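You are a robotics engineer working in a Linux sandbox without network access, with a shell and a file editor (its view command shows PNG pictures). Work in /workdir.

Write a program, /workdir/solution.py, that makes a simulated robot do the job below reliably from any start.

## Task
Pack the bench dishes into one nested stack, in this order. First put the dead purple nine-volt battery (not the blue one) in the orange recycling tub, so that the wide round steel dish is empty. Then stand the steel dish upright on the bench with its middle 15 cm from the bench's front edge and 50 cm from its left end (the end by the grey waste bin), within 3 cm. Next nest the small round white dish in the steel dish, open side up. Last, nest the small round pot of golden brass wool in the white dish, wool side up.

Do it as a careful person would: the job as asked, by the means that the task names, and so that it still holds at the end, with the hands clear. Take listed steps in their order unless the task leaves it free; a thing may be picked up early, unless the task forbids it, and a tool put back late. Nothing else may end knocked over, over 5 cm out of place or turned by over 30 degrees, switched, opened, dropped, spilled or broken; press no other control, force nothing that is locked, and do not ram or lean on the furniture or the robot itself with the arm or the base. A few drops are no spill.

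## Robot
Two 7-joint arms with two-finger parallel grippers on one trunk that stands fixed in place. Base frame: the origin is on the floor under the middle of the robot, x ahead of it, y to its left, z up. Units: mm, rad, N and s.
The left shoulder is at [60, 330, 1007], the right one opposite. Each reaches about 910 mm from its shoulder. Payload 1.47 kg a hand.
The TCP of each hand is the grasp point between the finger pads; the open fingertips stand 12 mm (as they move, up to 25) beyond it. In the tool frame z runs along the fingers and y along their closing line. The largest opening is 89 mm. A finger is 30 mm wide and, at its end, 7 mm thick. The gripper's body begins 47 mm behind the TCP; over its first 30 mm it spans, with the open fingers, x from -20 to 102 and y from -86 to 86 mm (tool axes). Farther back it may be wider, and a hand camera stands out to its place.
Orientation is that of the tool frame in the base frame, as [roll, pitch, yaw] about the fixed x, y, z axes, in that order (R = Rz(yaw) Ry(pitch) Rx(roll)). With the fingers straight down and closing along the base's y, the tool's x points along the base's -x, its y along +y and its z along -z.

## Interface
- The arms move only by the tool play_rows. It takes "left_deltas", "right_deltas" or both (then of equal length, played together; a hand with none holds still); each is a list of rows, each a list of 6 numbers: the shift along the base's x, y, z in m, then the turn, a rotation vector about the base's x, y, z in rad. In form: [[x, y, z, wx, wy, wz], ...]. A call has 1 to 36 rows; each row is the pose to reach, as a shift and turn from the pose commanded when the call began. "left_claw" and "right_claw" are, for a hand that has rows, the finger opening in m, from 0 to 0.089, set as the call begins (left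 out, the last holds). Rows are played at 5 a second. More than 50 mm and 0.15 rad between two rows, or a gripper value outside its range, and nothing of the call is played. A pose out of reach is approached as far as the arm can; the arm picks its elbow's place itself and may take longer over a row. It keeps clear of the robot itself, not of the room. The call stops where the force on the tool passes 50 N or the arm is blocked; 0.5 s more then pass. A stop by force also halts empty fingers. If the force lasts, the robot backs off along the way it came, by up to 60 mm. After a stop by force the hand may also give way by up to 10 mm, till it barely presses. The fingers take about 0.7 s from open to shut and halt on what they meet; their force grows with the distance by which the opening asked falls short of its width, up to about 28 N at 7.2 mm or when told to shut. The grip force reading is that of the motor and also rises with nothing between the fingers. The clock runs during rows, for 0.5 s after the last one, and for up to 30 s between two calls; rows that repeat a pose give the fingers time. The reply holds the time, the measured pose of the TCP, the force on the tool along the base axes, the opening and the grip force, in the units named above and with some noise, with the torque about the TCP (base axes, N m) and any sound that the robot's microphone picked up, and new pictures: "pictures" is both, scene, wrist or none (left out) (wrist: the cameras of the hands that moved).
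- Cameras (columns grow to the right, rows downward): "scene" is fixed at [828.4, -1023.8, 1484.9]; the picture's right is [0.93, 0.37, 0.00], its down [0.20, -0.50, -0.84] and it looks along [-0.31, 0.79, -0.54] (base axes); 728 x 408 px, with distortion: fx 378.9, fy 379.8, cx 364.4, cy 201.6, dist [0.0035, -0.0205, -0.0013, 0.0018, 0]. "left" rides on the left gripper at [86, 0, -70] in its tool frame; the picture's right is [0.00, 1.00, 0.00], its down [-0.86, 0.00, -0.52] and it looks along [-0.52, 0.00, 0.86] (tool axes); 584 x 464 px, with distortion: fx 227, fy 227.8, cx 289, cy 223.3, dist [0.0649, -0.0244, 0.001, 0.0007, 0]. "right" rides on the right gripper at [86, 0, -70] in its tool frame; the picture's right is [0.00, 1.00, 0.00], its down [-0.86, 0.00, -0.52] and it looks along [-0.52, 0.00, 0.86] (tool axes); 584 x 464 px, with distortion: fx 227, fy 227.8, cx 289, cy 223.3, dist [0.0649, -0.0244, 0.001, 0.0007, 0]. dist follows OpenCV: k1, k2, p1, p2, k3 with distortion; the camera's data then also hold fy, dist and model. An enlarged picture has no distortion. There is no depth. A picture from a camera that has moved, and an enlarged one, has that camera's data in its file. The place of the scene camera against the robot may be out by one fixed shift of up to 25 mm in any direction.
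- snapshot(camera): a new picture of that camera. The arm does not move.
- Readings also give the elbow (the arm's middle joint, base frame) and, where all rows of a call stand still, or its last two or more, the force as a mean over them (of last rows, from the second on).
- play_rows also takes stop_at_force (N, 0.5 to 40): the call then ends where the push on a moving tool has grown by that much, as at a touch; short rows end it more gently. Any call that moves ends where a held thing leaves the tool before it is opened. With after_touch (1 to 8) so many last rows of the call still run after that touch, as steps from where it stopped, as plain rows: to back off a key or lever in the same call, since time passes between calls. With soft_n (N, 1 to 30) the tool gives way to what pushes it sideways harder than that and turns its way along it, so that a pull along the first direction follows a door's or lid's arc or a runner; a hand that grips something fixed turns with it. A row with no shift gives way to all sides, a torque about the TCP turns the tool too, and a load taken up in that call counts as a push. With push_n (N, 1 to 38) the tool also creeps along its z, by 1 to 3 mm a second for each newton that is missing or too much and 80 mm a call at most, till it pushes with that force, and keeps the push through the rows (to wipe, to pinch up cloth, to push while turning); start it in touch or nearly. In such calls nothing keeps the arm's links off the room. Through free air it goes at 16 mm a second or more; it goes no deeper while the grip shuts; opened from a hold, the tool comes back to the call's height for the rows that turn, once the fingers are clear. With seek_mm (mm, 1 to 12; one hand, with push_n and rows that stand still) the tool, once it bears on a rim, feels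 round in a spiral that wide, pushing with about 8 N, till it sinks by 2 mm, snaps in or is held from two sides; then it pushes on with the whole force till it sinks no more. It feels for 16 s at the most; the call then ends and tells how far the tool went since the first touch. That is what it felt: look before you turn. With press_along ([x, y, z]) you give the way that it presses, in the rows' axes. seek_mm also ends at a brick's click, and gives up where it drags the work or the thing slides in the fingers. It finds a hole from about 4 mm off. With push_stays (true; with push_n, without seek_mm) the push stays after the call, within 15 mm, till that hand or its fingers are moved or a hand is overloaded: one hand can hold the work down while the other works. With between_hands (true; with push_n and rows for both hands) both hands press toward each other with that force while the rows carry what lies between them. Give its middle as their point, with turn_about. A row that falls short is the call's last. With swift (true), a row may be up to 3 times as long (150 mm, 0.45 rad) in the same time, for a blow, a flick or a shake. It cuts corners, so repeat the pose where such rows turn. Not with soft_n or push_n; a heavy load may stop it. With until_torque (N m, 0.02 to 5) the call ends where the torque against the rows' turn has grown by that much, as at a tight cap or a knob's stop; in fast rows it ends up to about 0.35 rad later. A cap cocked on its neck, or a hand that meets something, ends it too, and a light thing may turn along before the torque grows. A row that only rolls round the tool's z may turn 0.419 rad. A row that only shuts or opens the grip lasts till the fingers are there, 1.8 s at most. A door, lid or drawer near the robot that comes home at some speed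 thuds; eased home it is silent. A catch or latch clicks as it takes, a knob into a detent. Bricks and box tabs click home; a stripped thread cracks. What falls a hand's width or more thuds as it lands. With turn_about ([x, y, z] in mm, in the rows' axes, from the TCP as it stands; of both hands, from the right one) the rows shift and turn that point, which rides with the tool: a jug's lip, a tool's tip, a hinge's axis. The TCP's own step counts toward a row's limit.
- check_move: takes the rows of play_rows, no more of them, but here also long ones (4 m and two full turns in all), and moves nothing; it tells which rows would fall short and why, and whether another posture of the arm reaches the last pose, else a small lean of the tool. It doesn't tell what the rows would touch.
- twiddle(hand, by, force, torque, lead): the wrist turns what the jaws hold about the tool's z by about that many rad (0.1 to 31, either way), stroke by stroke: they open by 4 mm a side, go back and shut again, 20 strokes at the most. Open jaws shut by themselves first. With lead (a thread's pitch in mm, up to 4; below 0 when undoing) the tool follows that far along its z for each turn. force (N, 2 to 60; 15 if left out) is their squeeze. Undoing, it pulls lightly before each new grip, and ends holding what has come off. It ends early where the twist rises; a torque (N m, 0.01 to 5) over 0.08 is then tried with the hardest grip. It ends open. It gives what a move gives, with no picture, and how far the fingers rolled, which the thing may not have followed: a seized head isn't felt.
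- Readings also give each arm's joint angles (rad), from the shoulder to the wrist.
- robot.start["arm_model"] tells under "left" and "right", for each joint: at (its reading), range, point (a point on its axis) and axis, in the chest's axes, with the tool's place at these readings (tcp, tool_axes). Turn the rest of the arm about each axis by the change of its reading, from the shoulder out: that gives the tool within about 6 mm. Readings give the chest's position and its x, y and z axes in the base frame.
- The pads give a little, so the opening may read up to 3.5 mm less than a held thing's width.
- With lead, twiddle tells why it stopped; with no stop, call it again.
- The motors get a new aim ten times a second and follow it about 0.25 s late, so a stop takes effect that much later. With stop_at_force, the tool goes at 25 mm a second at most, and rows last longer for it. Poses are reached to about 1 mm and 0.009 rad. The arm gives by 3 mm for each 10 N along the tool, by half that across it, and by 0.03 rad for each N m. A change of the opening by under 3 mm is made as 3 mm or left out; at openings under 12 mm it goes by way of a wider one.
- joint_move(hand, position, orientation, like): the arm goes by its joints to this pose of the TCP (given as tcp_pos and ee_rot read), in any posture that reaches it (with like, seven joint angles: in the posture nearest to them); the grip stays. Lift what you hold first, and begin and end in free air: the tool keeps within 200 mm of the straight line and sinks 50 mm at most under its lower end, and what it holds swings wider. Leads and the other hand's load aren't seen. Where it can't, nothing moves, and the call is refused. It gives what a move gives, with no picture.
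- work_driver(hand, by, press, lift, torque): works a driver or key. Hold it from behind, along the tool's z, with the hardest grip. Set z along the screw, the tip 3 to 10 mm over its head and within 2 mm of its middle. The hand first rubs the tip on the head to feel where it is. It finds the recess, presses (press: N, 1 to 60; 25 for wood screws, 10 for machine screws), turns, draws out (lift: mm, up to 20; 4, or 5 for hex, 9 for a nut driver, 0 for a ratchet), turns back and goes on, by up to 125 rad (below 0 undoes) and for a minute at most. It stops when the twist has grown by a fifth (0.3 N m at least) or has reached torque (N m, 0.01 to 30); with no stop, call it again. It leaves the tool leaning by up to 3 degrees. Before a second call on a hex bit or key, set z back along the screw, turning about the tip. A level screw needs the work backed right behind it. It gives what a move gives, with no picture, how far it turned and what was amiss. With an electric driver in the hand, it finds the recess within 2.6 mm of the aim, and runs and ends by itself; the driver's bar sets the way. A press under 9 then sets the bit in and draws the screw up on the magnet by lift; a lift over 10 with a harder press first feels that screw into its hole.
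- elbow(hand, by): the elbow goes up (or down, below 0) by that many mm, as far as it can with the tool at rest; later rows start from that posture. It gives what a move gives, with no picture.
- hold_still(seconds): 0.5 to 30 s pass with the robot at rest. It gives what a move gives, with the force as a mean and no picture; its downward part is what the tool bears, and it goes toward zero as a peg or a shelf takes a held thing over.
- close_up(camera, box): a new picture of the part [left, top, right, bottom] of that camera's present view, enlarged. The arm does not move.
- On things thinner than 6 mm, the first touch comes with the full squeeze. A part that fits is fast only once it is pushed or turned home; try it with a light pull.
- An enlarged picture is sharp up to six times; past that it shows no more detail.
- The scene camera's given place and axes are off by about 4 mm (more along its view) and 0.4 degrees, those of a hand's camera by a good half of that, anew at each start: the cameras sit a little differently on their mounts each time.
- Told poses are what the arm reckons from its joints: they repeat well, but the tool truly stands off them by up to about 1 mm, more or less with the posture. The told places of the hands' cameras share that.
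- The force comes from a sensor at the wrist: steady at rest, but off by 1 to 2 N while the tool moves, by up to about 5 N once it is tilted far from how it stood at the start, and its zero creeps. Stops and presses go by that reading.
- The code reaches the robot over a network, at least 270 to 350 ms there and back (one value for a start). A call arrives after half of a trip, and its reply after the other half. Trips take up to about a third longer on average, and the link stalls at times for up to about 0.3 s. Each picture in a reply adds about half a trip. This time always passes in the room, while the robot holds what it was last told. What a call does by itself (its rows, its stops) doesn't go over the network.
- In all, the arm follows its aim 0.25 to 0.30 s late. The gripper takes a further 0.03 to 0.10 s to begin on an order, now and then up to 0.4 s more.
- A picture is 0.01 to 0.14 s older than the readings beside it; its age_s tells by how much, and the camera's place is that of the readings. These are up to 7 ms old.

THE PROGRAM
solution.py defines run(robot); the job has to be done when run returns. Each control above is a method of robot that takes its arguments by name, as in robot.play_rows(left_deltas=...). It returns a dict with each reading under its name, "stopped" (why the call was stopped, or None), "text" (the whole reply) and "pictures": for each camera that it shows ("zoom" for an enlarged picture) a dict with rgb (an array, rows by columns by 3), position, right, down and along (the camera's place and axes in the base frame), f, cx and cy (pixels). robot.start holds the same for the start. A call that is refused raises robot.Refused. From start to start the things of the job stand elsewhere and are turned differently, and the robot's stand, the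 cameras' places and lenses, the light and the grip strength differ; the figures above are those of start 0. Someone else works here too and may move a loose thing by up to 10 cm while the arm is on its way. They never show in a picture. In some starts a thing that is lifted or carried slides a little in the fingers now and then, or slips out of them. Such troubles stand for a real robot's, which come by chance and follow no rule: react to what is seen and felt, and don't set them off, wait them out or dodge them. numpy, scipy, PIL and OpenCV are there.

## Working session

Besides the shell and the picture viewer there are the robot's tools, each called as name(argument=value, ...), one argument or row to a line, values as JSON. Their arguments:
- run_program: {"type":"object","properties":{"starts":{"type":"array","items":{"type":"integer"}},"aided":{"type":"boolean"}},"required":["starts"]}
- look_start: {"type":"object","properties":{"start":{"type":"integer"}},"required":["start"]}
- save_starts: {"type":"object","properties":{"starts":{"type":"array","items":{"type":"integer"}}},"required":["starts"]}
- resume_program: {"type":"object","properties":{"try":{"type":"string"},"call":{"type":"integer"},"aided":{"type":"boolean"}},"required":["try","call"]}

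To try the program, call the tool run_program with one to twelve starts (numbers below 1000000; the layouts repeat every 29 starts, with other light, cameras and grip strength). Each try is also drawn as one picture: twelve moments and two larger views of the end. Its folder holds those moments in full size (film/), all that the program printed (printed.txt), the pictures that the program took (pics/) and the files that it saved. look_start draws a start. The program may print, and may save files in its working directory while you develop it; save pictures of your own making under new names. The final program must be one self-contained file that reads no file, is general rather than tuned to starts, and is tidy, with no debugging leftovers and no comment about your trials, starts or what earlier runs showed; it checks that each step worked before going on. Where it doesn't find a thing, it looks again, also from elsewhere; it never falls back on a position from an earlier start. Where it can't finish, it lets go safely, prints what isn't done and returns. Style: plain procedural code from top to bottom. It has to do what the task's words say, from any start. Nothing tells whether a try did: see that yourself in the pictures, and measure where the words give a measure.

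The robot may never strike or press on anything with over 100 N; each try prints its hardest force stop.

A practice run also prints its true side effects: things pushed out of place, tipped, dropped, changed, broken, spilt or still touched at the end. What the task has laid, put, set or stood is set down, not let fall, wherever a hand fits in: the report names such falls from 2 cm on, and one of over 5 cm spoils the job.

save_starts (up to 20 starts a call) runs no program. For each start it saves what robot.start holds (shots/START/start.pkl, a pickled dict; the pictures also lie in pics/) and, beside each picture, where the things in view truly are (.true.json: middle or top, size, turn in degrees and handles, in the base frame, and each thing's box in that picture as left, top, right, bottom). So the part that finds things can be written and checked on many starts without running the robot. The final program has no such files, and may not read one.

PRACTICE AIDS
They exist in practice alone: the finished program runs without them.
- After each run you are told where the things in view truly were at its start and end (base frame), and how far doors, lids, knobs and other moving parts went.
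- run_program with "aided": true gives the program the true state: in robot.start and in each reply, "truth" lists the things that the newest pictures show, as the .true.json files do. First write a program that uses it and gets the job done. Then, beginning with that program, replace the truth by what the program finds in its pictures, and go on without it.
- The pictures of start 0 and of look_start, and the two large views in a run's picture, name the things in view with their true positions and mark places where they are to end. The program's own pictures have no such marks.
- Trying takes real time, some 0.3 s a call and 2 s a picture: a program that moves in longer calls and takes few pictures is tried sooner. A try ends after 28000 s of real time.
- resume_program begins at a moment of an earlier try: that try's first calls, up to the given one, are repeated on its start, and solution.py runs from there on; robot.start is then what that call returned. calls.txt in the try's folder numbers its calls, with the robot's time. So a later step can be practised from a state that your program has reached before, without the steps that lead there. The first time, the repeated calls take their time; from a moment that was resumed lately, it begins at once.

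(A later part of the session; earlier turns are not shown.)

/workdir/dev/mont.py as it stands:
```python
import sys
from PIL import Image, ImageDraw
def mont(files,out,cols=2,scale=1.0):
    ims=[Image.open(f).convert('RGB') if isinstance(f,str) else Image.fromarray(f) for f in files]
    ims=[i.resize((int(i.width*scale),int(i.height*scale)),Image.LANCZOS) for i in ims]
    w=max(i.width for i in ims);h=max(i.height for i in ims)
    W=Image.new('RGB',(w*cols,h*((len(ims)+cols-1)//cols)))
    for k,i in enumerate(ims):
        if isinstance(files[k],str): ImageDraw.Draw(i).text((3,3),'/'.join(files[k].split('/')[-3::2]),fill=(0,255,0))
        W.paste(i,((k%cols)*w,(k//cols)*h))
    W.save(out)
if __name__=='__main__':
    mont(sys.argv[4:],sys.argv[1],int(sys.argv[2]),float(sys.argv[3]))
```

```bash
cd /workdir/dev && cat p4_job.py; cat build.sh; cat stage2.py; ls
```

```text
def look(robot, hand, target, height, side=0.0, swing=0.0):
    move(robot, hand, *viewpoint(hand, target, height, side, swing), speed=200.0, look=True)
    return view_now(robot, hand)


def park(robot, hand):
    move(robot, hand, *viewpoint(hand, HOME[hand], 370.0), speed=200.0)


# ---------------------------------------------------------------- looking

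def survey(robot, hand):
    """Look over the hand's side of the bench, calibrate its camera and note roughly where its things are."""
    views = [look(robot, hand, HOME[hand], 370.0)]
    for side in (-60.0, 60.0):
        views += [look(robot, hand, HOME[hand], 260.0, side, swing) for swing in (-1.5, 0.0, 1.5)]
        if calibrate(views):
            break
    for name in {name for step in STEPS if step[2] == hand for name in step[:2] if name} - set(seen):
        thing = find(views, name, WORK_AREA)
        if thing:
            seen[name] = thing
    return views


def measure_spot(robot, views):
    """Find the steel dish's spot in the views, looking along the bench's edges where they don't suffice."""
    for shift in ((-60.0, 80.0), (-60.0, -120.0), (40.0, 180.0)):
        spot = find_stack_spot(views)
        if spot is not None:
            return spot
        views = views + [look(robot, "left", HOME["left"] + shift, 340.0)]
    return find_stack_spot(views)


def look_around(robot, hand, name):
    """Search the bench within the hand's reach, place by place."""
    for ahead, aside in product((0.0, 120.0), (0.0, -200.0, 200.0)):
        target = HOME[hand] + (ahead, aside)
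        thing = find([look(robot, hand, target, 300.0, side) for side in (60.0, -60.0)], name, WORK_AREA)
        if thing:
            return thing
    return None


def overlook(thing):
    """The point over which the thing's top is seen best."""
    return thing["top"] + attitude(thing).apply(140.0 * UP)


def locate(robot, hand, names):
    """Measure each thing afresh in two views from above it. Gives the name of one that isn't found, or None."""
    views, target = [], None
    for name in names:
        rough, misses = seen.get(name), 0
        for attempt in range(12):
            if rough is None or misses % 5 == 4:
                rough = look_around(robot, hand, name) or rough
                if rough is None:
                    return name
            if attempt or target is None or apart(overlook(rough), target) > 40:
                target, swing = overlook(rough), (0.0, 0.8, -0.8, 1.5)[misses % 4]
                reach = 55.0 if name in (TUB, BATTERY) else 140.0 if name == POT and misses else 90.0
                views = views[-2:] if name == POT and attempt else []
                views += [look(robot, hand, target, 235.0, side, swing) for side in (reach, -reach)]
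            thing = find(views, name, around(target, 190.0))
            if not (thing and thing["sure"]):
                misses += 1
            elif apart(overlook(thing), target) < 60:
                seen[name] = thing
                break
            rough = thing or rough
        else:
            return name
    return None


# ---------------------------------------------------------------- planning a carry

def surface(thing):
    """Points on a thing's rim and wall."""
    ring, outward = outline(thing["size"], 48)
    wall = TAPER.get(thing["name"], 0.0) * outward + thing["size"][3] * UP
    return thing["top"] + attitude(thing).apply(np.concatenate([ring - share * wall for share in np.linspace(0, 1, 4)]))


def crowding(tcp, turn, opening, points):
    """By how many mm the hand comes nearer to the points than is comfortable."""
    x, y, z = turn.inv().apply(points - tcp).T
    along, outer = finger_profile(opening)
    fingers = np.max([np.abs(x) - 15, opening / 2 - np.abs(y), np.abs(y) - np.interp(z, along, outer), z - along[-1]], axis=0)
    body = np.max([np.abs(x - 45) - 65, np.abs(y) - 86, z + 47], axis=0)
    return max(0.0, 9.0 - np.minimum(fingers, body).min())


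def grips(hand, thing):
    """Ways to hold a thing that stands level, from the middle of its top: a dish by its wall, others across."""
    name, size, outward = thing["name"], thing["size"], bearing(hand, thing["top"])
    found = []
    if name in (STEEL, WHITE):
        inset, depth, lean, sag, width, release = WALL_GRIP[name]
        for swing, side in product(np.arange(-7, 9) * np.pi / 8, (-1, 1)):
            inward = unit(outward + swing)
            turn = orient(outward + swing + side * np.pi / 2, lean * inward)
            tcp = np.r_[(inset - size[2]) * inward, 0.0] + turn.apply(UP) * (depth - tip_length(width))
            found.append(dict(tcp=tcp, turn=turn, held_turn=tilted(-sag * inward) * turn, width=width, opening=34.0,
                              release=release, cost=0.5 * abs(swing) + 0.1 * (side + 1)))
        return found
    if name == POT:
        depth, ways = 12.0, [(outward + i * np.pi / 8, POT_WIDTH) for i in range(-5, 6)]
    else:
        depth, ways = min(22.0, size[3] - 7.0), [(thing["yaw"] + i * np.pi / 2, size[(i + 1) % 2]) for i in range(4)]
    for (heading, width), lean, spare in product(ways, (0.0, 0.15, 0.3, 0.45), (22.0, 12.0)):
        turn = orient(heading, lean * unit(heading) * np.sign(np.cos(heading - outward)))
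        tcp = -depth * UP - turn.apply(UP) * tip_length(width)
        found.append(dict(tcp=tcp, turn=turn, held_turn=turn, width=width, opening=width + spare,
                          release=width + 5.0, cost=0.5 * abs(wrap(heading - outward)) + abs(lean - 0.15) + 5.0 / spare))
    return found


def backed_off(tcp, turn):
    """The place straight back along the fingers at which their tips are above all the things."""
    fingers = turn.apply(UP)
    return tcp - fingers * (25.0 + max(BENCH_Z + 72.0 - tcp[2], 10.0) / -fingers[2])


def plan_carry(hand, thing, goal, failed):
    """The best grip, the pose in which to set the thing down with its top at the goal, and the height to carry it at."""
    others = [other for other in seen.values() if other is not thing]
    points = np.concatenate([surface(other) for other in others])
    radius = np.hypot(*thing["size"][:2]) / 2 if thing["name"] == BATTERY else thing["size"][2]
    way = np.linspace(thing["top"], goal, 40)[:, None, :2]
    passed = [surface(other) for other in others
              if other["size"][0] > thing["size"][0] or apart(other["top"], thing["top"]) > radius]
    passed = [wall[:, 2].max() for wall in passed if np.linalg.norm(wall[:, :2] - way, axis=2).min() < radius + 10]
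    foot = max(passed, default=BENCH_Z) + (26.0 if thing["name"] == BATTERY else 20.0)
    rise, drop = foot - surface(thing)[:, 2].min(), foot + thing["size"][3] - goal[2]

    def usable(tcp, turn, lift):
        return all(in_reach(hand, place, turn) for place in (tcp, tcp + lift * UP, backed_off(tcp, turn)))

    tilt, options, best = tilted(thing["tilt"]), [], None
    for grip in grips(hand, thing):
        tcp, turn = thing["top"] + tilt.apply(grip["tcp"]), tilt * grip["turn"]
        if usable(tcp, turn, rise):
            repeats = sum((other.inv() * turn).magnitude() < 0.2 for other in failed)
            options.append((grip["cost"] + 0.2 * crowding(tcp, turn, grip["opening"], points) + 0.4 * repeats, grip, tcp, turn))
    options.sort(key=lambda option: option[0])
    for (cost, grip, tcp, turn), spin in product(options[:30], np.arange(-11, 13) * np.pi / 12):
        spun = Rotation.from_euler("z", spin)
        end_tcp, end_turn = goal + spun.apply(grip["tcp"]), spun * grip["held_turn"]
        if usable(end_tcp, end_turn, drop):
            cost += (0.2 * crowding(end_tcp, end_turn, grip["release"], points) + 0.25 * abs(spin)
                     + 0.1 * abs(wrap(heading_and_lean(end_turn)[0] - bearing(hand, goal))))
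            if best is None or cost < best["cost"]:
                best = dict(grip, cost=cost, tcp=tcp, turn=turn, rise=rise, drop=drop, end_tcp=end_tcp, end_turn=end_turn,
                            held_turn=tilt * grip["held_turn"])
    return best


def swing_grip(middle, face, heading, lean):
    """The pose that holds the pot a little toward one of its faces, with the fingers leaning along the heading."""
    turn = orient(heading, lean * unit(heading))
    return middle + 8.0 * face + turn.apply(UP) * (9.0 - tip_length(POT_WIDTH)), turn


def plan_stand_up(hand, pot, spot):
    """The grip on a fallen pot, and the poses that swing it wool side up by quarter turns, to the stack's right."""
    face, outward, half = attitude(pot).apply(UP), bearing(hand, pot["top"]), pot["size"][3] / 2
    if pot["name"] == UPTURNED:
        ways = [(outward + i * np.pi / 8, np.pi / 2) for i in range(-6, 7)]
    else:
        # A swing that falls somewhat short still does: the pot settles on its foot.
        ways = [(np.arctan2(face[1], face[0]), np.hypot(*pot["tilt"]) - short) for short in (0.0, 0.2, 0.4, 0.6)]
    points = np.concatenate([surface(seen[STEEL]), surface(seen[WHITE])])

    def usable(tcp, turn):
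        return in_reach(hand, tcp, turn) and in_reach(hand, backed_off(tcp, turn), turn)

    starts = [swing_grip(pot["top"] - half * face, face, heading, MOST_LEAN - swing) for heading, swing in ways]
    starts = [start for start in starts if usable(*start)]
    place = np.r_[spot + (-30.0, -270.0), BENCH_Z]
    for heading in bearing(hand, place) - np.arange(0.0, 1.8, 0.15):
        on_side, ahead = place + UP * POT_WIDTH / 2, np.r_[unit(heading), 0.0]
        poses = [swing_grip(on_side, -ahead, heading, MOST_LEAN),
                 swing_grip(on_side, ahead, heading, MOST_LEAN - np.pi / 2),
                 swing_grip(place + UP * half, UP, heading, MOST_LEAN)]
        if starts and all(usable(*pose) for pose in poses):
            tcp, turn = min(starts, key=lambda start: crowding(*start, POT_WIDTH + 20.0, points)
                            + (start[1] * poses[1][1].inv()).magnitude())
            return dict(tcp=tcp, turn=turn, width=POT_WIDTH, opening=POT_WIDTH + 20.0, poses=poses)
    return None


# ---------------------------------------------------------------- carrying

def holding(robot, hand):
    """Whether the fingers press on something; after a stop, or while they are slack, they get time to settle."""
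    if readings["stopped"] or readings[hand + "_grasp_force"] < 12.0:
        play(robot, hand, [np.zeros(6)] * 4)
    return readings[hand + "_width"] > 1.2 and readings[hand + "_grasp_force"] > 5.0


def let_go(robot, hand, opening):
    """Open the fingers and draw them out along their length."""
    set_grip(robot, hand, opening)
    tcp, turn = hand_pose(hand)
    move(robot, hand, backed_off(tcp, turn), turn, speed=60.0)


def pick_up(robot, hand, thing, plan):
    """Close the fingers on the thing, provided that it still stands where it was seen."""
    if not move(robot, hand, backed_off(plan["tcp"], plan["turn"]), plan["turn"], opening=plan["opening"], look=True):
        return False
    if not stands_there(view_now(robot, hand), thing, 5.0):
        return False
    move(robot, hand, plan["tcp"], plan["turn"], speed=25.0, touch=5.0)
    if np.linalg.norm(hand_pose(hand)[0] - plan["tcp"]) < 5.0:
        hidden = thing["name"] == BATTERY or has_fallen(thing)
        set_grip(robot, hand, 0.0, look=not hidden)
        if (abs(readings[hand + "_width"] - plan["width"]) < 3.7
                and (hidden or stands_there(view_now(robot, hand), thing, 9.0))):
            return True
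    let_go(robot, hand, plan["opening"])
    return False


def lower(robot, hand, tcp, turn, holder):
    """Lower what is held until it bears. Tells whether it came down about as far as planned."""
    lowest_tips, slack = (BENCH_Z + 16.0, 30.0) if holder == TUB else (BENCH_Z + 4.0, 18.0)
    tips = tcp + turn.apply(UP) * tip_length(readings[hand + "_width"])
    move(robot, hand, tcp - UP * min(25.0, tips[2] - lowest_tips), turn, speed=20.0, touch=3.0)
    return hand_pose(hand)[0][2] < tcp[2] + slack


def carry(robot, hand, thing, plan, holder):
    """Bring the gripped thing to its goal and set it down; if the goal has moved or is blocked, put it back."""
    lifted, above = plan["tcp"] + plan["rise"] * UP, plan["end_tcp"] + plan["drop"] * UP
    landmark = {TUB: TUB, STEEL: STEEL, WHITE: STEEL}.get(holder)
    placed = (move(robot, hand, lifted, plan["held_turn"], speed=60.0) and holding(robot, hand)
              and move(robot, hand, above, plan["end_turn"], speed=110.0, look=bool(landmark)) and holding(robot, hand)
              and not (landmark and has_moved(view_now(robot, hand), seen[landmark]))
              and lower(robot, hand, plan["end_tcp"], plan["end_turn"], holder))
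    if not placed and holding(robot, hand):
        tcp = hand_pose(hand)[0]
        for place, turn in ((np.r_[tcp[:2], max(tcp[2], above[2])], None), (lifted, plan["held_turn"])):
            if holding(robot, hand):
                move(robot, hand, place, turn, speed=80.0)
        if holding(robot, hand):
            lower(robot, hand, plan["tcp"], plan["held_turn"], None)
    tcp, turn = hand_pose(hand)
    thing["top"] = tcp + (turn * plan["held_turn"].inv()).apply(thing["top"] - plan["tcp"])
    let_go(robot, hand, plan["release"])


def swing_down(robot, hand, tcp, turn):
    """Lift the pot, swing it round and set it down in this pose. Tells whether it stayed in the fingers."""
    return (move(robot, hand, hand_pose(hand)[0] + 45.0 * UP, speed=60.0) and holding(robot, hand)
            and move(robot, hand, tcp + 40.0 * UP, turn, speed=80.0) and holding(robot, hand)
            and lower(robot, hand, tcp, turn, None))


def stand_up(robot, hand, pot, plan):
    """Swing the gripped pot wool side up; from upside down it rests on its side halfway, for a new grip."""
    on_side, new_grip, upright = plan["poses"]
    if pot["name"] == UPTURNED and swing_down(robot, hand, *on_side):
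        set_grip(robot, hand, POT_WIDTH + 8.0)
        move(robot, hand, *new_grip)
        set_grip(robot, hand, 0.0)
    if holding(robot, hand):
        swing_down(robot, hand, *upright)
    pot.update(top=hand_pose(hand)[0], tilt=np.zeros(2))
    let_go(robot, hand, plan["opening"])


# ---------------------------------------------------------------- the job

def goal_of(name, holder, spot):
    """Where the middle of the thing's top is to end."""
    if holder is None:
        return np.r_[spot, BENCH_Z + seen[name]["size"][3]]
    return seen[holder]["top"] + UP * (FLOOR[holder] - seen[holder]["size"][3] + seen[name]["size"][3])


def in_place(name, holder, spot):
    thing = seen[name]
    miss = thing["top"] - goal_of(name, holder, spot)
    if name == BATTERY:
        return all(np.abs(attitude(seen[TUB]).inv().apply(miss)) < np.r_[np.array(seen[TUB]["size"][:2]) / 2, 12.0])
    return (not has_fallen(thing) and np.hypot(miss[0], miss[1]) < {STEEL: 15.0, WHITE: 15.0, POT: 9.0}[name]
            and abs(miss[2]) < 7.0 and np.hypot(*thing["tilt"]) < 0.15)


def do_steps(robot, spot, checked):
    """Work at the first step that isn't seen to hold, until all do. Gives what stands in the way, or None."""
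    tries, failed = dict.fromkeys(SIZES, 0), {name: [] for name in SIZES}
    active = "left"
    for _ in range(2 * MOST_TRIES * len(STEPS)):
        open_steps = [step for step in STEPS if step[0] not in checked or not in_place(*step[:2], spot)]
        if not open_steps:
            return None
        name, holder, hand = open_steps[0]
        checked -= {step[0] for step in STEPS[STEPS.index(open_steps[0]):]}
        if hand != active:
            park(robot, active)
            active = hand
        missing = locate(robot, hand, [other for other in (STEEL if name == POT else None, holder, name) if other])
        if missing:
            return f"the {missing} wasn't found"
        if not all(in_place(*step[:2], spot) for step in STEPS if step[0] in checked):
            continue
        if in_place(name, holder, spot):
            checked.add(name)
            continue
        tries[name] += 1
        if tries[name] > MOST_TRIES:
            return f"the {name} didn't come to its place in {MOST_TRIES} tries"
        thing = seen[name]
        if has_fallen(thing):
            plan = plan_stand_up(hand, thing, spot)
        else:
            plan = plan_carry(hand, thing, goal_of(name, holder, spot), failed[name])
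        if plan is None:
            return f"the {name} or its goal is out of reach"
        if not pick_up(robot, hand, thing, plan):
            failed[name].append(plan["turn"])
        elif has_fallen(thing):
            stand_up(robot, hand, thing, plan)
        else:
            carry(robot, hand, thing, plan, holder)
    return "the things didn't stay in their places"


def do_job(robot, checked):
    """Gives what kept the job from being finished, or None."""
    park(robot, "right")
    spot = measure_spot(robot, survey(robot, "left"))
    if spot is None:
        return "the bench's edges weren't found"
    park(robot, "left")
    survey(robot, "right")
    park(robot, "right")
    return do_steps(robot, spot, checked)


def withdraw(robot, hand):
    """Set down whatever the hand still holds, and take the hand away."""
    if holding(robot, hand):
        tcp, turn = hand_pose(hand)
        move(robot, hand, np.r_[tcp[:2], BENCH_Z + 28.0], turn, speed=20.0, touch=3.0)
        let_go(robot, hand, min(readings[hand + "_width"] + 8.0, 88.0))
    park(robot, hand)


def run(robot):
    readings.update(robot.start, stopped=None)
    seen.clear()
    checked = set()
    try:
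        trouble = do_job(robot, checked)
    except robot.Refused as refusal:
        trouble = f"a call was refused ({refusal})"
    for hand in ("left", "right"):
        try:
            withdraw(robot, hand)
        except robot.Refused as refusal:
            print(f"The {hand} hand couldn't be taken away ({refusal}).")
    if trouble:
        print(f"Stopped because {trouble}. Not done:")
        for name, holder, _ in STEPS:
            if name not in checked:
                print(f"- the {name} " + (f"in the {holder}" if holder else "on its spot"))
    else:
        print("Done: the battery is in the tub, and the three dishes stand nested on their spot.")
cd /workdir/dev
cat p0_head.py p1_vision.py p2_things.py p3_motion.py p4_job.py > vis.py
if [ "$1" = final ]; then cp vis.py ../solution.py; else cat vis.py dbg.py spy_tail.py $1 > ../solution.py; fi
python3 -c "import ast;ast.parse(open('/workdir/solution.py').read())"

# staged drops while passing over the holder's rim
_carry=carry; _CNT={}; _RNG=[]
_PLAN={POT:(2,12,100),WHITE:(1,15,120),BATTERY:(1,0,55)}
def carry(robot,hand,thing,plan,holder):
    if not _RNG: _RNG.append(np.random.default_rng(int(abs(robot.start['right_tcp_pos'][0]*1000+robot.start['left_tcp_pos'][1]*10))))
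    name=thing['name']; k=_CNT.get(name,0); _CNT[name]=k+1
    if name in _PLAN and k<_PLAN[name][0]:
        r=_RNG[0].uniform(*_PLAN[name][1:])
        lifted, above = plan["tcp"] + plan["rise"] * UP, plan["end_tcp"] + plan["drop"] * UP
        move(robot,hand,lifted,plan['held_turn'],speed=60.0)
        d=(above-lifted)*[1,1,0]; L=np.hypot(d[0],d[1]); u=d/L
        if L<60: u=np.array([0.2,0.98,0.0])
        move(robot,hand,above-u*r,plan['end_turn'],speed=110.0)
        log('STAGE',name,r); _EV.append('drop%d'%r)
        play(robot,hand,[np.r_[u*0.011*(i+1),0,0,0] for i in range(2)]+[np.r_[u*0.022,0,0,0]]*3,plan['width']+12)
        tcp, turn = hand_pose(hand)
        thing["top"] = tcp + (turn * plan["held_turn"].inv()).apply(thing["top"] - plan["tcp"])
        let_go(robot, hand, plan["width"]+12)
        return
    _carry(robot,hand,thing,plan,holder)
bak
base.py
build.sh
col.py
collect.py
data.py
dbg.py
feat.py
fix007.pkl
fix008.pkl
mont.py
motion0.py
p0_head.py
p1_vision.py
p2_things.py
p3_motion.py
p4_job.py
prof.py
spy_tail.py
stage1.py
stage2.py
t_cal.py
t_chk.py
t_draw.py
t_fallen.py
t_find.py
t_fp.py
t_pairs.py
t_size.py
vis.py
```

```bash
cd /workdir && cat dev/dbg.py dev/spy_tail.py; ls runs | tail -12; cat runs/015_start59/log.txt | cut -c1-220 | head -120
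```

```text
import pickle as _pk
_LOG=open('log.txt','w'); _N=[0]
def log(*a): print(*a,file=_LOG,flush=True)
class Spy:
    def __init__(s,r): s._r=r; s.start=r.start; s.Refused=r.Refused; s.last={}; s._rec(r.start)
    def _rec(s,r):
        if r.get('pictures'):
            _N[0]+=1
            d={k:v for k,v in r.items() if k not in('arm_model','text')}
            d['pictures']={c:dict(p,rgb=cv2.imencode('.png',np.asarray(p['rgb']))[1]) for c,p in r['pictures'].items()}
            d['fix']={h:v.copy() for h,v in camera_fix.items()}
            _pk.dump(d,open('rec_%03d.pkl'%_N[0],'wb'))
        for t in r.get('truth') or []:
            n=t['name']
            if n in ('parts dish','oil dish','brass wool pot','battery recycling tub','nine volt battery'):
                c=t['centre']
                if n=='nine volt battery' and c[2]==924 and c[0] in (710,760,810) and c[1] in (-15,35,85): continue
                if s.last.get(n)!=t: log('        true',n,c,t['yaw'],t['tilt'])
                s.last[n]=t
    def __getattr__(s,n):
        f=getattr(s._r,n)
        def g(**k):
            r=f(**k)
            if n=='play_rows':
                h='left' if 'left_deltas' in k else 'right'
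                log(f"t{r['clock']} {h} n{len(k[h+'_deltas'])} at",r[h+'_tcp_pos'],'F',r[h+'_force'],'w',r[h+'_width'],'g',r[h+'_grasp_force'],'j7',r[h+'_joint angles'][6],(r['stopped'] or '')[:70],('pic %d'%(_N[0]+1)) if r.get('pictures') else '')
            s._rec(r); return r
        return g

_run=run
def _wrap(n,fmt):
    f=globals()[n]
    def g(*a,**k):
        r=f(*a,**k); log('  ##',n,fmt(a,k,r)); return r
    globals()[n]=g
def _t(t): return None if t is None else '%s top %s yaw %d tilt %s h%d s%.2f'%(t['name'],np.round(t['top'],1),np.degrees(t['yaw']),np.round(t['tilt'],2),t['size'][3],t['score'])
_wrap('find',lambda a,k,r:(a[1],len(a[0]),_t(r)))
_wrap('stands_there',lambda a,k,r:(r,_t(fit_outline([a[0]],a[1])),np.round(a[1]['top'],1)))
_wrap('has_moved',lambda a,k,r:r)
_wrap('calibrate',lambda a,k,r:(r,np.round(camera_fix[a[0][0]['hand']]*[1,1,1,57,57,57],2)))
_wrap('find_stack_spot',lambda a,k,r:r)
_wrap('plan_carry',lambda a,k,r:r and {k:(np.round(np.r_[heading_and_lean(v)],2).tolist() if isinstance(v,Rotation) else np.round(v,1).tolist()) for k,v in r.items()})
_wrap('plan_stand_up',lambda a,k,r:r and [(np.round(t,1).tolist(),np.round(np.r_[heading_and_lean(u)],2).tolist()) for t,u in [(r['tcp'],r['turn'])]+r['poses']])
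_wrap('pick_up',lambda a,k,r:r)
_wrap('lower',lambda a,k,r:(r,round(hand_pose(a[1])[0][2]-a[2][2],1)))
_EV=[]
_pu=pick_up
def pick_up(robot,hand,thing,plan):
    r=_pu(robot,hand,thing,plan); _EV.append(thing['name'][:3]+('+' if r else '-')); return r
def run(robot):
    _run(Spy(robot)); print(' '.join(_EV),'t=%d'%readings['clock'],'pics',_N[0])
013_start55
014_start47
014_start50
014_start55
015_start59
015_start60
015_start61
015_start62
015_start63
015_start64
015_start65
015_start66
        true nine volt battery [640.0, 160.0, 938.0] -90.0 0
        true battery recycling tub [732.0, 337.0, 930.0] 176.0 0
        true parts dish [640.0, 160.0, 921.0] -90.0 0
        true oil dish [582.0, -186.0, 916.0] -169.0 0
        true brass wool pot [654.0, -314.0, 913.0] 31.0 0
t6.4 right n28 at [547.9, -329.7, 1177.6] F [0.3, -0.2, 0.2] w 88.9 g 0.2 j7 0.056  
t12.6 left n27 at [549.0, 286.1, 1177.7] F [-0.3, -0.1, -0.3] w 88.9 g 0.2 j7 0.024  pic 2
t17.1 left n17 at [551.0, 342.4, 1068.2] F [0.1, 0.2, -0.2] w 88.9 g 0.0 j7 -1.819  pic 3
t21.5 left n17 at [543.2, 225.4, 1067.2] F [-0.1, 0.3, -0.3] w 88.9 g 0.1 j7 0.171  pic 4
t25.9 left n17 at [660.0, 210.0, 1067.3] F [-0.1, 0.3, -0.1] w 88.9 g 0.0 j7 1.667  pic 5
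  ## calibrate (True, array([ 0.79,  0.34, -1.01, -0.19, -0.14, -0.25]))
  ## find ('steel dish', 4, 'steel dish top [639.2 158.7 941.2] yaw 9 tilt [-0.  0.] h41 s0.90')
  ## find ('purple battery', 4, 'purple battery top [639.4 160.2 957.8] yaw 89 tilt [-0.  0.] h44 s0.92')
  ## find ('orange tub', 4, 'orange tub top [732.7 336.3 959.9] yaw -4 tilt [0. 0.] h60 s0.92')
  ## find_stack_spot [644.35035329 -29.78749011]
t35.2 left n17 at [548.1, 285.9, 1178.5] F [0.1, 0.5, -0.3] w 88.9 g 0.1 j7 0.026  
t36.7 right n3 at [548.6, -330.9, 1177.8] F [0.2, -0.1, 0.0] w 88.9 g 0.1 j7 0.052  pic 6
t41.1 right n17 at [546.2, -271.8, 1067.5] F [-0.1, -0.1, -0.1] w 88.9 g 0.1 j7 1.796  pic 7
t45.5 right n17 at [548.0, -390.2, 1068.4] F [0.0, 0.3, 0.2] w 88.9 g 0.2 j7 -0.068  pic 8
t50.2 right n17 at [665.7, -396.1, 1066.8] F [0.0, 0.1, 0.0] w 88.9 g 0.0 j7 -1.819  pic 9
  ## calibrate (True, array([-0.06,  0.68,  1.2 ,  0.42,  0.06, -0.24]))
  ## find ('brass wool pot', 4, 'brass wool pot top [ 654.7 -314.8  925.8] yaw 0 tilt [-0.  0.] h26 s0.93')
  ## find ('white dish', 4, 'white dish top [ 582.9 -187.2  929.6] yaw 34 tilt [ 0. -0.] h30 s1.00')
t55.6 right n17 at [548.8, -329.6, 1178.3] F [0.4, -0.1, -0.1] w 88.9 g 0.0 j7 0.065  
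t58.1 left n8 at [671.0, 391.1, 1042.2] F [-0.1, 0.1, -0.5] w 88.9 g 0.0 j7 -0.175  pic 10
t60.1 left n5 at [672.2, 280.7, 1043.4] F [-0.1, 0.0, -0.1] w 88.9 g 0.1 j7 0.077  pic 11
  ## find ('orange tub', 2, 'orange tub top [731.8 336.7 960.2] yaw 175 tilt [0. 0.] h60 s0.90')
t62.3 left n5 at [595.2, 231.0, 1042.3] F [-0.1, 0.1, -0.1] w 88.9 g 0.1 j7 -0.127  pic 12
t64.3 left n5 at [565.1, 124.1, 1042.3] F [-0.1, 0.1, -0.4] w 88.9 g 0.0 j7 0.129  pic 13
  ## find ('purple battery', 2, 'purple battery top [639.7 159.3 957.9] yaw 89 tilt [ 0. -0.] h44 s1.00')
  ## plan_carry {'tcp': [635.9, 159.3, 960.5], 'turn': [-0.01, 0.15, -0.0], 'held_turn': [-0.01, 0.15, -0.0], 'width': 26.0, 'opening': 48.0, 'release': 31.0, 'cost': 1.9, 'rise': 72.3, 'drop': 82.0, 'end_tcp': [728.1, 3
t67.2 left n6 at [630.9, 159.3, 996.6] F [-0.2, 0.1, -0.2] w 47.9 g 0.1 j7 0.286  pic 14
  ## stands_there (True, 'purple battery top [639.9 159.6 958. ] yaw 89 tilt [ 0. -0.] h44 s0.85', array([639.7, 159.3, 957.9]))
t70.1 left n9 at [635.8, 159.9, 961.1] F [-0.2, -0.1, -0.3] w 47.9 g 0.0 j7 0.284  
t72.1 left n4 at [635.8, 160.2, 961.6] F [-0.2, 0.0, 0.0] w 26.2 g 27.6 j7 0.279  
        true nine volt battery [640.0, 160.0, 938.0] -91.0 0
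  ## pick_up True
t74.7 left n8 at [635.6, 159.4, 1031.6] F [0.0, 0.1, -1.0] w 26.2 g 27.6 j7 0.286  
        true nine volt battery [640.0, 160.0, 1008.0] -91.0 1
t77.6 left n10 at [708.8, 298.0, 1033.0] F [0.0, 0.0, -0.4] w 26.2 g 28.1 j7 -0.01  
        true nine volt battery [713.0, 298.0, 1010.0] -91.0 0
STAGE purple battery 43.20843752437433
t79.5 left n5 at [718.6, 317.6, 1033.2] F [-0.3, 0.0, -0.3] w 38.4 g 0.1 j7 -0.044  
        true nine volt battery [747.0, 285.0, 909.0] -103.0 90
        true battery recycling tub [732.0, 341.0, 930.0] 176.0 0
t81.2 left n4 at [718.5, 317.6, 1033.3] F [-0.4, 0.2, -0.2] w 38.4 g 0.0 j7 -0.044  
t83.0 left n5 at [713.6, 317.4, 1068.4] F [-0.2, 0.1, -0.4] w 38.4 g 0.1 j7 -0.04  
t85.0 left n5 at [669.6, 391.7, 1042.4] F [-0.1, 0.1, -0.1] w 38.4 g 0.1 j7 -0.169  pic 15
t87.0 left n5 at [670.8, 280.3, 1043.0] F [0.0, 0.2, 0.0] w 38.4 g 0.1 j7 0.082  pic 16
  ## find ('orange tub', 2, 'orange tub top [732.1 340.4 960.3] yaw 175 tilt [-0.  0.] h60 s0.88')
  ## find ('purple battery', 2, 'purple battery top [742.6 281.4 927.7] yaw 171 tilt [ 0. -0.] h26 s0.60')
  ## plan_carry {'tcp': [738.9, 281.9, 933.5], 'turn': [-0.14, 0.15, -0.02], 'held_turn': [-0.14, 0.15, -0.02], 'width': 17.0, 'opening': 39.0, 'release': 22.0, 'cost': 5.5, 'rise': 84.6, 'drop': 82.1, 'end_tcp': [730.6,
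t90.3 left n5 at [729.9, 283.9, 995.9] F [-0.1, 0.1, 0.0] w 38.4 g 0.0 j7 -0.112  pic 17
  ## stands_there (False, 'purple battery top [748.2 280.7 927.6] yaw 167 tilt [-0.  0.] h26 s0.81', array([742.6, 281.4, 927.7]))
  ## pick_up False
t92.8 left n6 at [669.5, 394.6, 1043.4] F [-0.2, -0.1, -0.2] w 38.4 g 0.1 j7 -0.152  pic 18
t94.8 left n5 at [671.4, 284.4, 1042.7] F [-0.2, 0.0, 0.0] w 38.4 g 0.1 j7 0.089  pic 19
  ## find ('orange tub', 2, 'orange tub top [731.9 340.3 960.3] yaw 175 tilt [0. 0.] h60 s0.89')
t96.8 left n4 at [685.1, 340.9, 1042.9] F [0.0, -0.1, -0.2] w 38.4 g 0.0 j7 -0.134  pic 20
t98.8 left n5 at [677.4, 230.2, 1042.0] F [-0.1, -0.1, -0.1] w 38.4 g 0.0 j7 0.096  pic 21
  ## find ('purple battery', 2, 'purple battery top [745.  284.9 918.9] yaw 167 tilt [ 0. -0.] h17 s0.92')
  ## plan_carry {'tcp': [741.3, 285.7, 933.5], 'turn': [-0.23, 0.15, -0.03], 'held_turn': [-0.23, 0.15, -0.03], 'width': 26.0, 'opening': 48.0, 'release': 31.0, 'cost': 5.3, 'rise': 84.5, 'drop': 82.0, 'end_tcp': [730.2,
t101.5 left n5 at [732.2, 288.6, 996.8] F [0.0, 0.0, -0.1] w 47.5 g 0.0 j7 -0.208  pic 22
  ## stands_there (True, 'purple battery top [746.1 285.4 919.1] yaw 166 tilt [ 0. -0.] h17 s1.00', array([745. , 284.9, 918.9]))
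t105.3 left n14 at [740.6, 285.5, 933.5] F [-0.3, 0.3, 0.1] w 47.5 g 0.0 j7 -0.197  
        true battery recycling tub [733.0, 339.0, 930.0] 175.0 0
t111.8 left n4 at [740.6, 285.4, 934.3] F [-0.2, 0.2, 0.9] w 29.3 g 28.2 j7 -0.197  
        true nine volt battery [747.0, 283.0, 909.0] -103.0 90
        true battery recycling tub [736.0, 334.0, 930.0] 167.0 0
  ## pick_up True
t114.6 left n9 at [741.6, 285.6, 1016.8] F [0.0, 0.2, -1.0] w 29.3 g 27.8 j7 -0.195  
        true nine volt battery [747.0, 283.0, 991.0] -103.0 90
        true battery recycling tub [737.0, 335.0, 1013.0] 167.0 0
t118.3 left n14 at [731.0, 337.1, 1018.1] F [-0.1, 0.0, -1.2] w 29.3 g 28.5 j7 1.037  pic 23
        true nine volt battery [735.0, 342.0, 993.0] -28.0 91
        true battery recycling tub [683.0, 346.0, 1014.0] -118.0 1
  ## stands_there (False, 'orange tub top [731.9 340.3 960.3] yaw 175 tilt [0. 0.] h60 s0.00', array([731.9, 340.3, 960.3]))
  ## find ('orange tub', 1, None)
  ## has_moved False
t123.7 left n21 at [730.1, 337.0, 940.4] F [-0.3, 0.1, -1.0] w 29.3 g 28.3 j7 1.03  
        true nine volt battery [734.0, 342.0, 915.0] -28.0 90
        true battery recycling tub [682.0, 346.0, 936.0] -118.0 0
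  ## lower (np.True_, np.float64(4.5))
t125.3 left n4 at [729.3, 336.8, 940.8] F [0.1, 0.1, 0.1] w 31.2 g 0.1 j7 1.03  
        true nine volt battery [735.0, 342.0, 909.0] -29.0 90
        true battery recycling tub [682.0, 346.0, 930.0] -118.0 0
t127.6 left n7 at [725.7, 329.5, 996.7] F [-0.4, 0.1, -0.1] w 31.2 g 0.0 j7 1.038  
t130.8 left n12 at [669.1, 394.3, 1042.7] F [0.1, 0.0, -0.2] w 31.2 g 0.1 j7 -0.155  pic 24
t132.9 left n5 at [671.5, 284.6, 1042.8] F [-0.2, 0.0, -0.2] w 31.2 g 0.1 j7 0.082  pic 25
  ## find ('orange tub', 2, 'orange tub top [681.5 346.7 960.1] yaw 61 tilt [-0.  0.] h60 s0.75')
  ## find ('purple battery', 2, 'purple battery top [733.5 339.4 918.9] yaw 61 tilt [ 0. -0.] h17 s0.88')
  ## plan_carry {'tcp': [731.7, 336.1, 933.4], 'turn': [1.07, 0.07, 0.13], 'held_turn': [1.07, 0.07, 0.13], 'width': 26.0, 'opening': 48.0, 'release': 31.0, 'cost': 3.3, 'rise': 84.3, 'drop': 82.0, 'end_tcp': [678.2, 348
t137.3 left n12 at [727.2, 328.5, 996.3] F [-0.2, 0.1, -0.5] w 48.3 g 0.1 j7 1.049  pic 26
  ## stands_there (True, 'purple battery top [734.6 341.1 918.9] yaw 60 tilt [0. 0.] h17 s1.00', array([733.5, 339.4, 918.9]))
t141.2 left n14 at [731.4, 335.3, 933.8] F [-0.4, 0.3, 0.1] w 48.3 g 0.1 j7 1.035  
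t147.8 left n4 at [732.4, 335.7, 933.9] F [-0.3, 0.0, 0.1] w 29.3 g 27.7 j7 1.037  
        true nine volt battery [737.0, 342.0, 909.0] -29.0 90
        true battery recycling tub [685.0, 346.0, 930.0] -119.0 0
  ## pick_up True
t150.5 left n9 at [731.1, 336.1, 1016.8] F [-0.2, 0.5, -1.0] w 29.3 g 27.8 j7 1.026  
        true nine volt battery [736.0, 341.0, 992.0] -29.0 90
        true battery recycling tub [684.0, 346.0, 1013.0] -119.0 0
t154.5 left n16 at [678.1, 348.4, 1017.7] F [-0.1, 0.1, -1.0] w 29.3 g 28.1 j7 -0.581  pic 27
        true nine volt battery [684.0, 344.0, 993.0] -118.0 90
        true battery recycling tub [688.0, 396.0, 1015.0] 152.0 0
  ## stands_there (False, 'orange tub top [681.5 346.7 960.1] yaw 61 tilt [-0.  0.] h60 s0.00', array([681.5, 346.7, 960.1]))
  ## find ('orange tub', 1, None)
  ## has_moved False
t160.0 left n21 at [678.4, 348.4, 940.9] F [-0.1, 0.0, -0.7] w 29.3 g 27.7 j7 -0.618  
        true nine volt battery [684.0, 344.0, 916.0] -119.0 90
        true battery recycling tub [689.0, 396.0, 937.0] 151.0 0
  ## lower (np.True_, np.float64(5.2))
t161.6 left n4 at [678.4, 348.4, 941.1] F [-0.2, 0.0, 0.0] w 31.2 g 0.2 j7 -0.618  
        true nine volt battery [683.0, 343.0, 909.0] -118.0 90
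        true battery recycling tub [689.0, 397.0, 930.0] 151.0 0
t163.9 left n7 at [670.7, 352.8, 996.9] F [0.0, 0.1, -0.1] w 31.2 g 0.0 j7 -0.611  
t166.3 left n8 at [617.9, 400.0, 1042.2] F [-0.2, 0.2, -0.2] w 31.2 g 0.0 j7 -0.136  pic 28
t168.4 left n5 at [622.1, 289.6, 1043.0] F [-0.1, 0.4, -0.2] w 31.2 g 0.0 j7 0.134  pic 29
  ## find ('orange tub', 2, 'orange tub top [689.4 395.8 960.4] yaw 150 tilt [0. 0.] h60 s0.97')
  ## find ('purple battery', 2, 'purple battery top [681.8 342.8 918.9] yaw 152 tilt [-0. -0.] h17 s0.74')
```

```bash
cd /workdir && cat /tmp/v.py /tmp/crop.py dev/data.py; ls runs/015_start59 | head -30; cat runs/015_start59/printed.txt | head -40
```

```text
import sys; sys.path.insert(0,'/workdir/dev')
from data import *
ims=[]
for n in sys.argv[2:]:
    r=next(recs('/workdir/runs/%s/rec_%03d.pkl'%(sys.argv[1],int(n))))
    im=list(r['pictures'].values())[0]['rgb'].copy(); cv2.putText(im,n,(5,25),0,0.9,(0,255,0),2); ims.append(im)
mont(ims,'/tmp/a.png',min(3,len(ims)),1 if len(ims)<4 else .8)
import sys; sys.path.insert(0,'/workdir/dev')
from data import *
import vis, numpy as np
ims=[]
for a in sys.argv[1:]:
    run,n=a.split(':')
    r=next(recs('/workdir/runs/%s/rec_%03d.pkl'%(run,int(n))))
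    h=list(r['pictures'])[0]; vis.camera_fix.update(r['fix'])
    v=vis.make_view(r,h)
    t=[t for t in r['truth'] if t['name']=='brass wool pot']
    if not t: continue
    p=vis.project(v,np.array(t[0]['centre']))[0].astype(int)
    im=cv2.copyMakeBorder(r['pictures'][h]['rgb'],100,100,100,100,0)[p[1]+20:p[1]+180,p[0]+20:p[0]+180]
    im=cv2.resize(im,None,fx=2.4,fy=2.4,interpolation=cv2.INTER_CUBIC); cv2.putText(im,a[4:]+' t%d'%t[0]['tilt'],(5,20),0,0.6,(0,255,0),2); ims.append(im)
mont(ims,'/tmp/a.png',4,1)
import pickle,glob,json,numpy as np,cv2,sys
sys.path.insert(0,'/workdir/dev')
from mont import mont
NAMES={'parts dish':'steel','oil dish':'white','brass wool pot':'pot','battery recycling tub':'tub'}
def truth(ts,blue=None):
    T={}
    for t in ts:
        if t['name'] in NAMES: T[NAMES[t['name']]]=t
        elif t['name']=='bare bench front': T['front']=t
    for t in ts:
        if t['name']=='nine volt battery':
            c=t['centre']
            if c[2]==924 and c[0] in (710,760,810) and c[1] in (-15,35,85): T['blue']=t
            else: T['battery']=t
    return T
def recs(pat):
    for f in sorted(glob.glob(pat)):
        r=pickle.load(open(f,'rb')); r['T']=truth(r.get('truth') or []); r['file']=f
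        for p in r['pictures'].values():
            if p['rgb'].ndim<3: p['rgb']=cv2.imdecode(p['rgb'],cv2.IMREAD_COLOR)
        yield r
def starts(ids):
    for i in ids:
        r=pickle.load(open(f'/workdir/shots/{i}/start.pkl','rb')); ts=[]
        for c in ('scene','left','right'): ts+=json.load(open(f'/workdir/shots/{i}/pics/000_{c}.true.json'))['things']
        r['T']=truth(ts); r['file']=f'start{i}'; yield r
def proj(c,P):
    q=(np.asarray(P,float)-c['position'])@np.array([c['right'],c['down'],c['along']]).T
    x,y=q[...,0]/q[...,2],q[...,1]/q[...,2]; k=c.get('dist',np.zeros(5)); r=x*x+y*y; g=1+k[0]*r+k[1]*r*r
    return np.stack([(x*g+2*k[2]*x*y+k[3]*(r+2*x*x))*c['f']+c['cx'],(y*g+k[2]*(r+2*y*y)+2*k[3]*x*y)*c.get('fy',c['f'])+c['cy']],-1)
calls.txt
film
film.png
log.txt
pics
printed.txt
rec_001.pkl
rec_002.pkl
rec_003.pkl
rec_004.pkl
rec_005.pkl
rec_006.pkl
rec_007.pkl
rec_008.pkl
rec_009.pkl
rec_010.pkl
rec_011.pkl
rec_012.pkl
rec_013.pkl
rec_014.pkl
rec_015.pkl
rec_016.pkl
rec_017.pkl
rec_018.pkl
rec_019.pkl
rec_020.pkl
rec_021.pkl
rec_022.pkl
rec_023.pkl
rec_024.pkl
Stopped because the orange tub wasn't found. Not done:
- the purple battery in the orange tub
- the steel dish on its spot
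- the white dish in the steel dish
- the brass wool pot in the white dish
pur+ drop43 pur- pur+ pur+ pur+ pur+ pur+ pur+ pur+ t=529 pics 97
```

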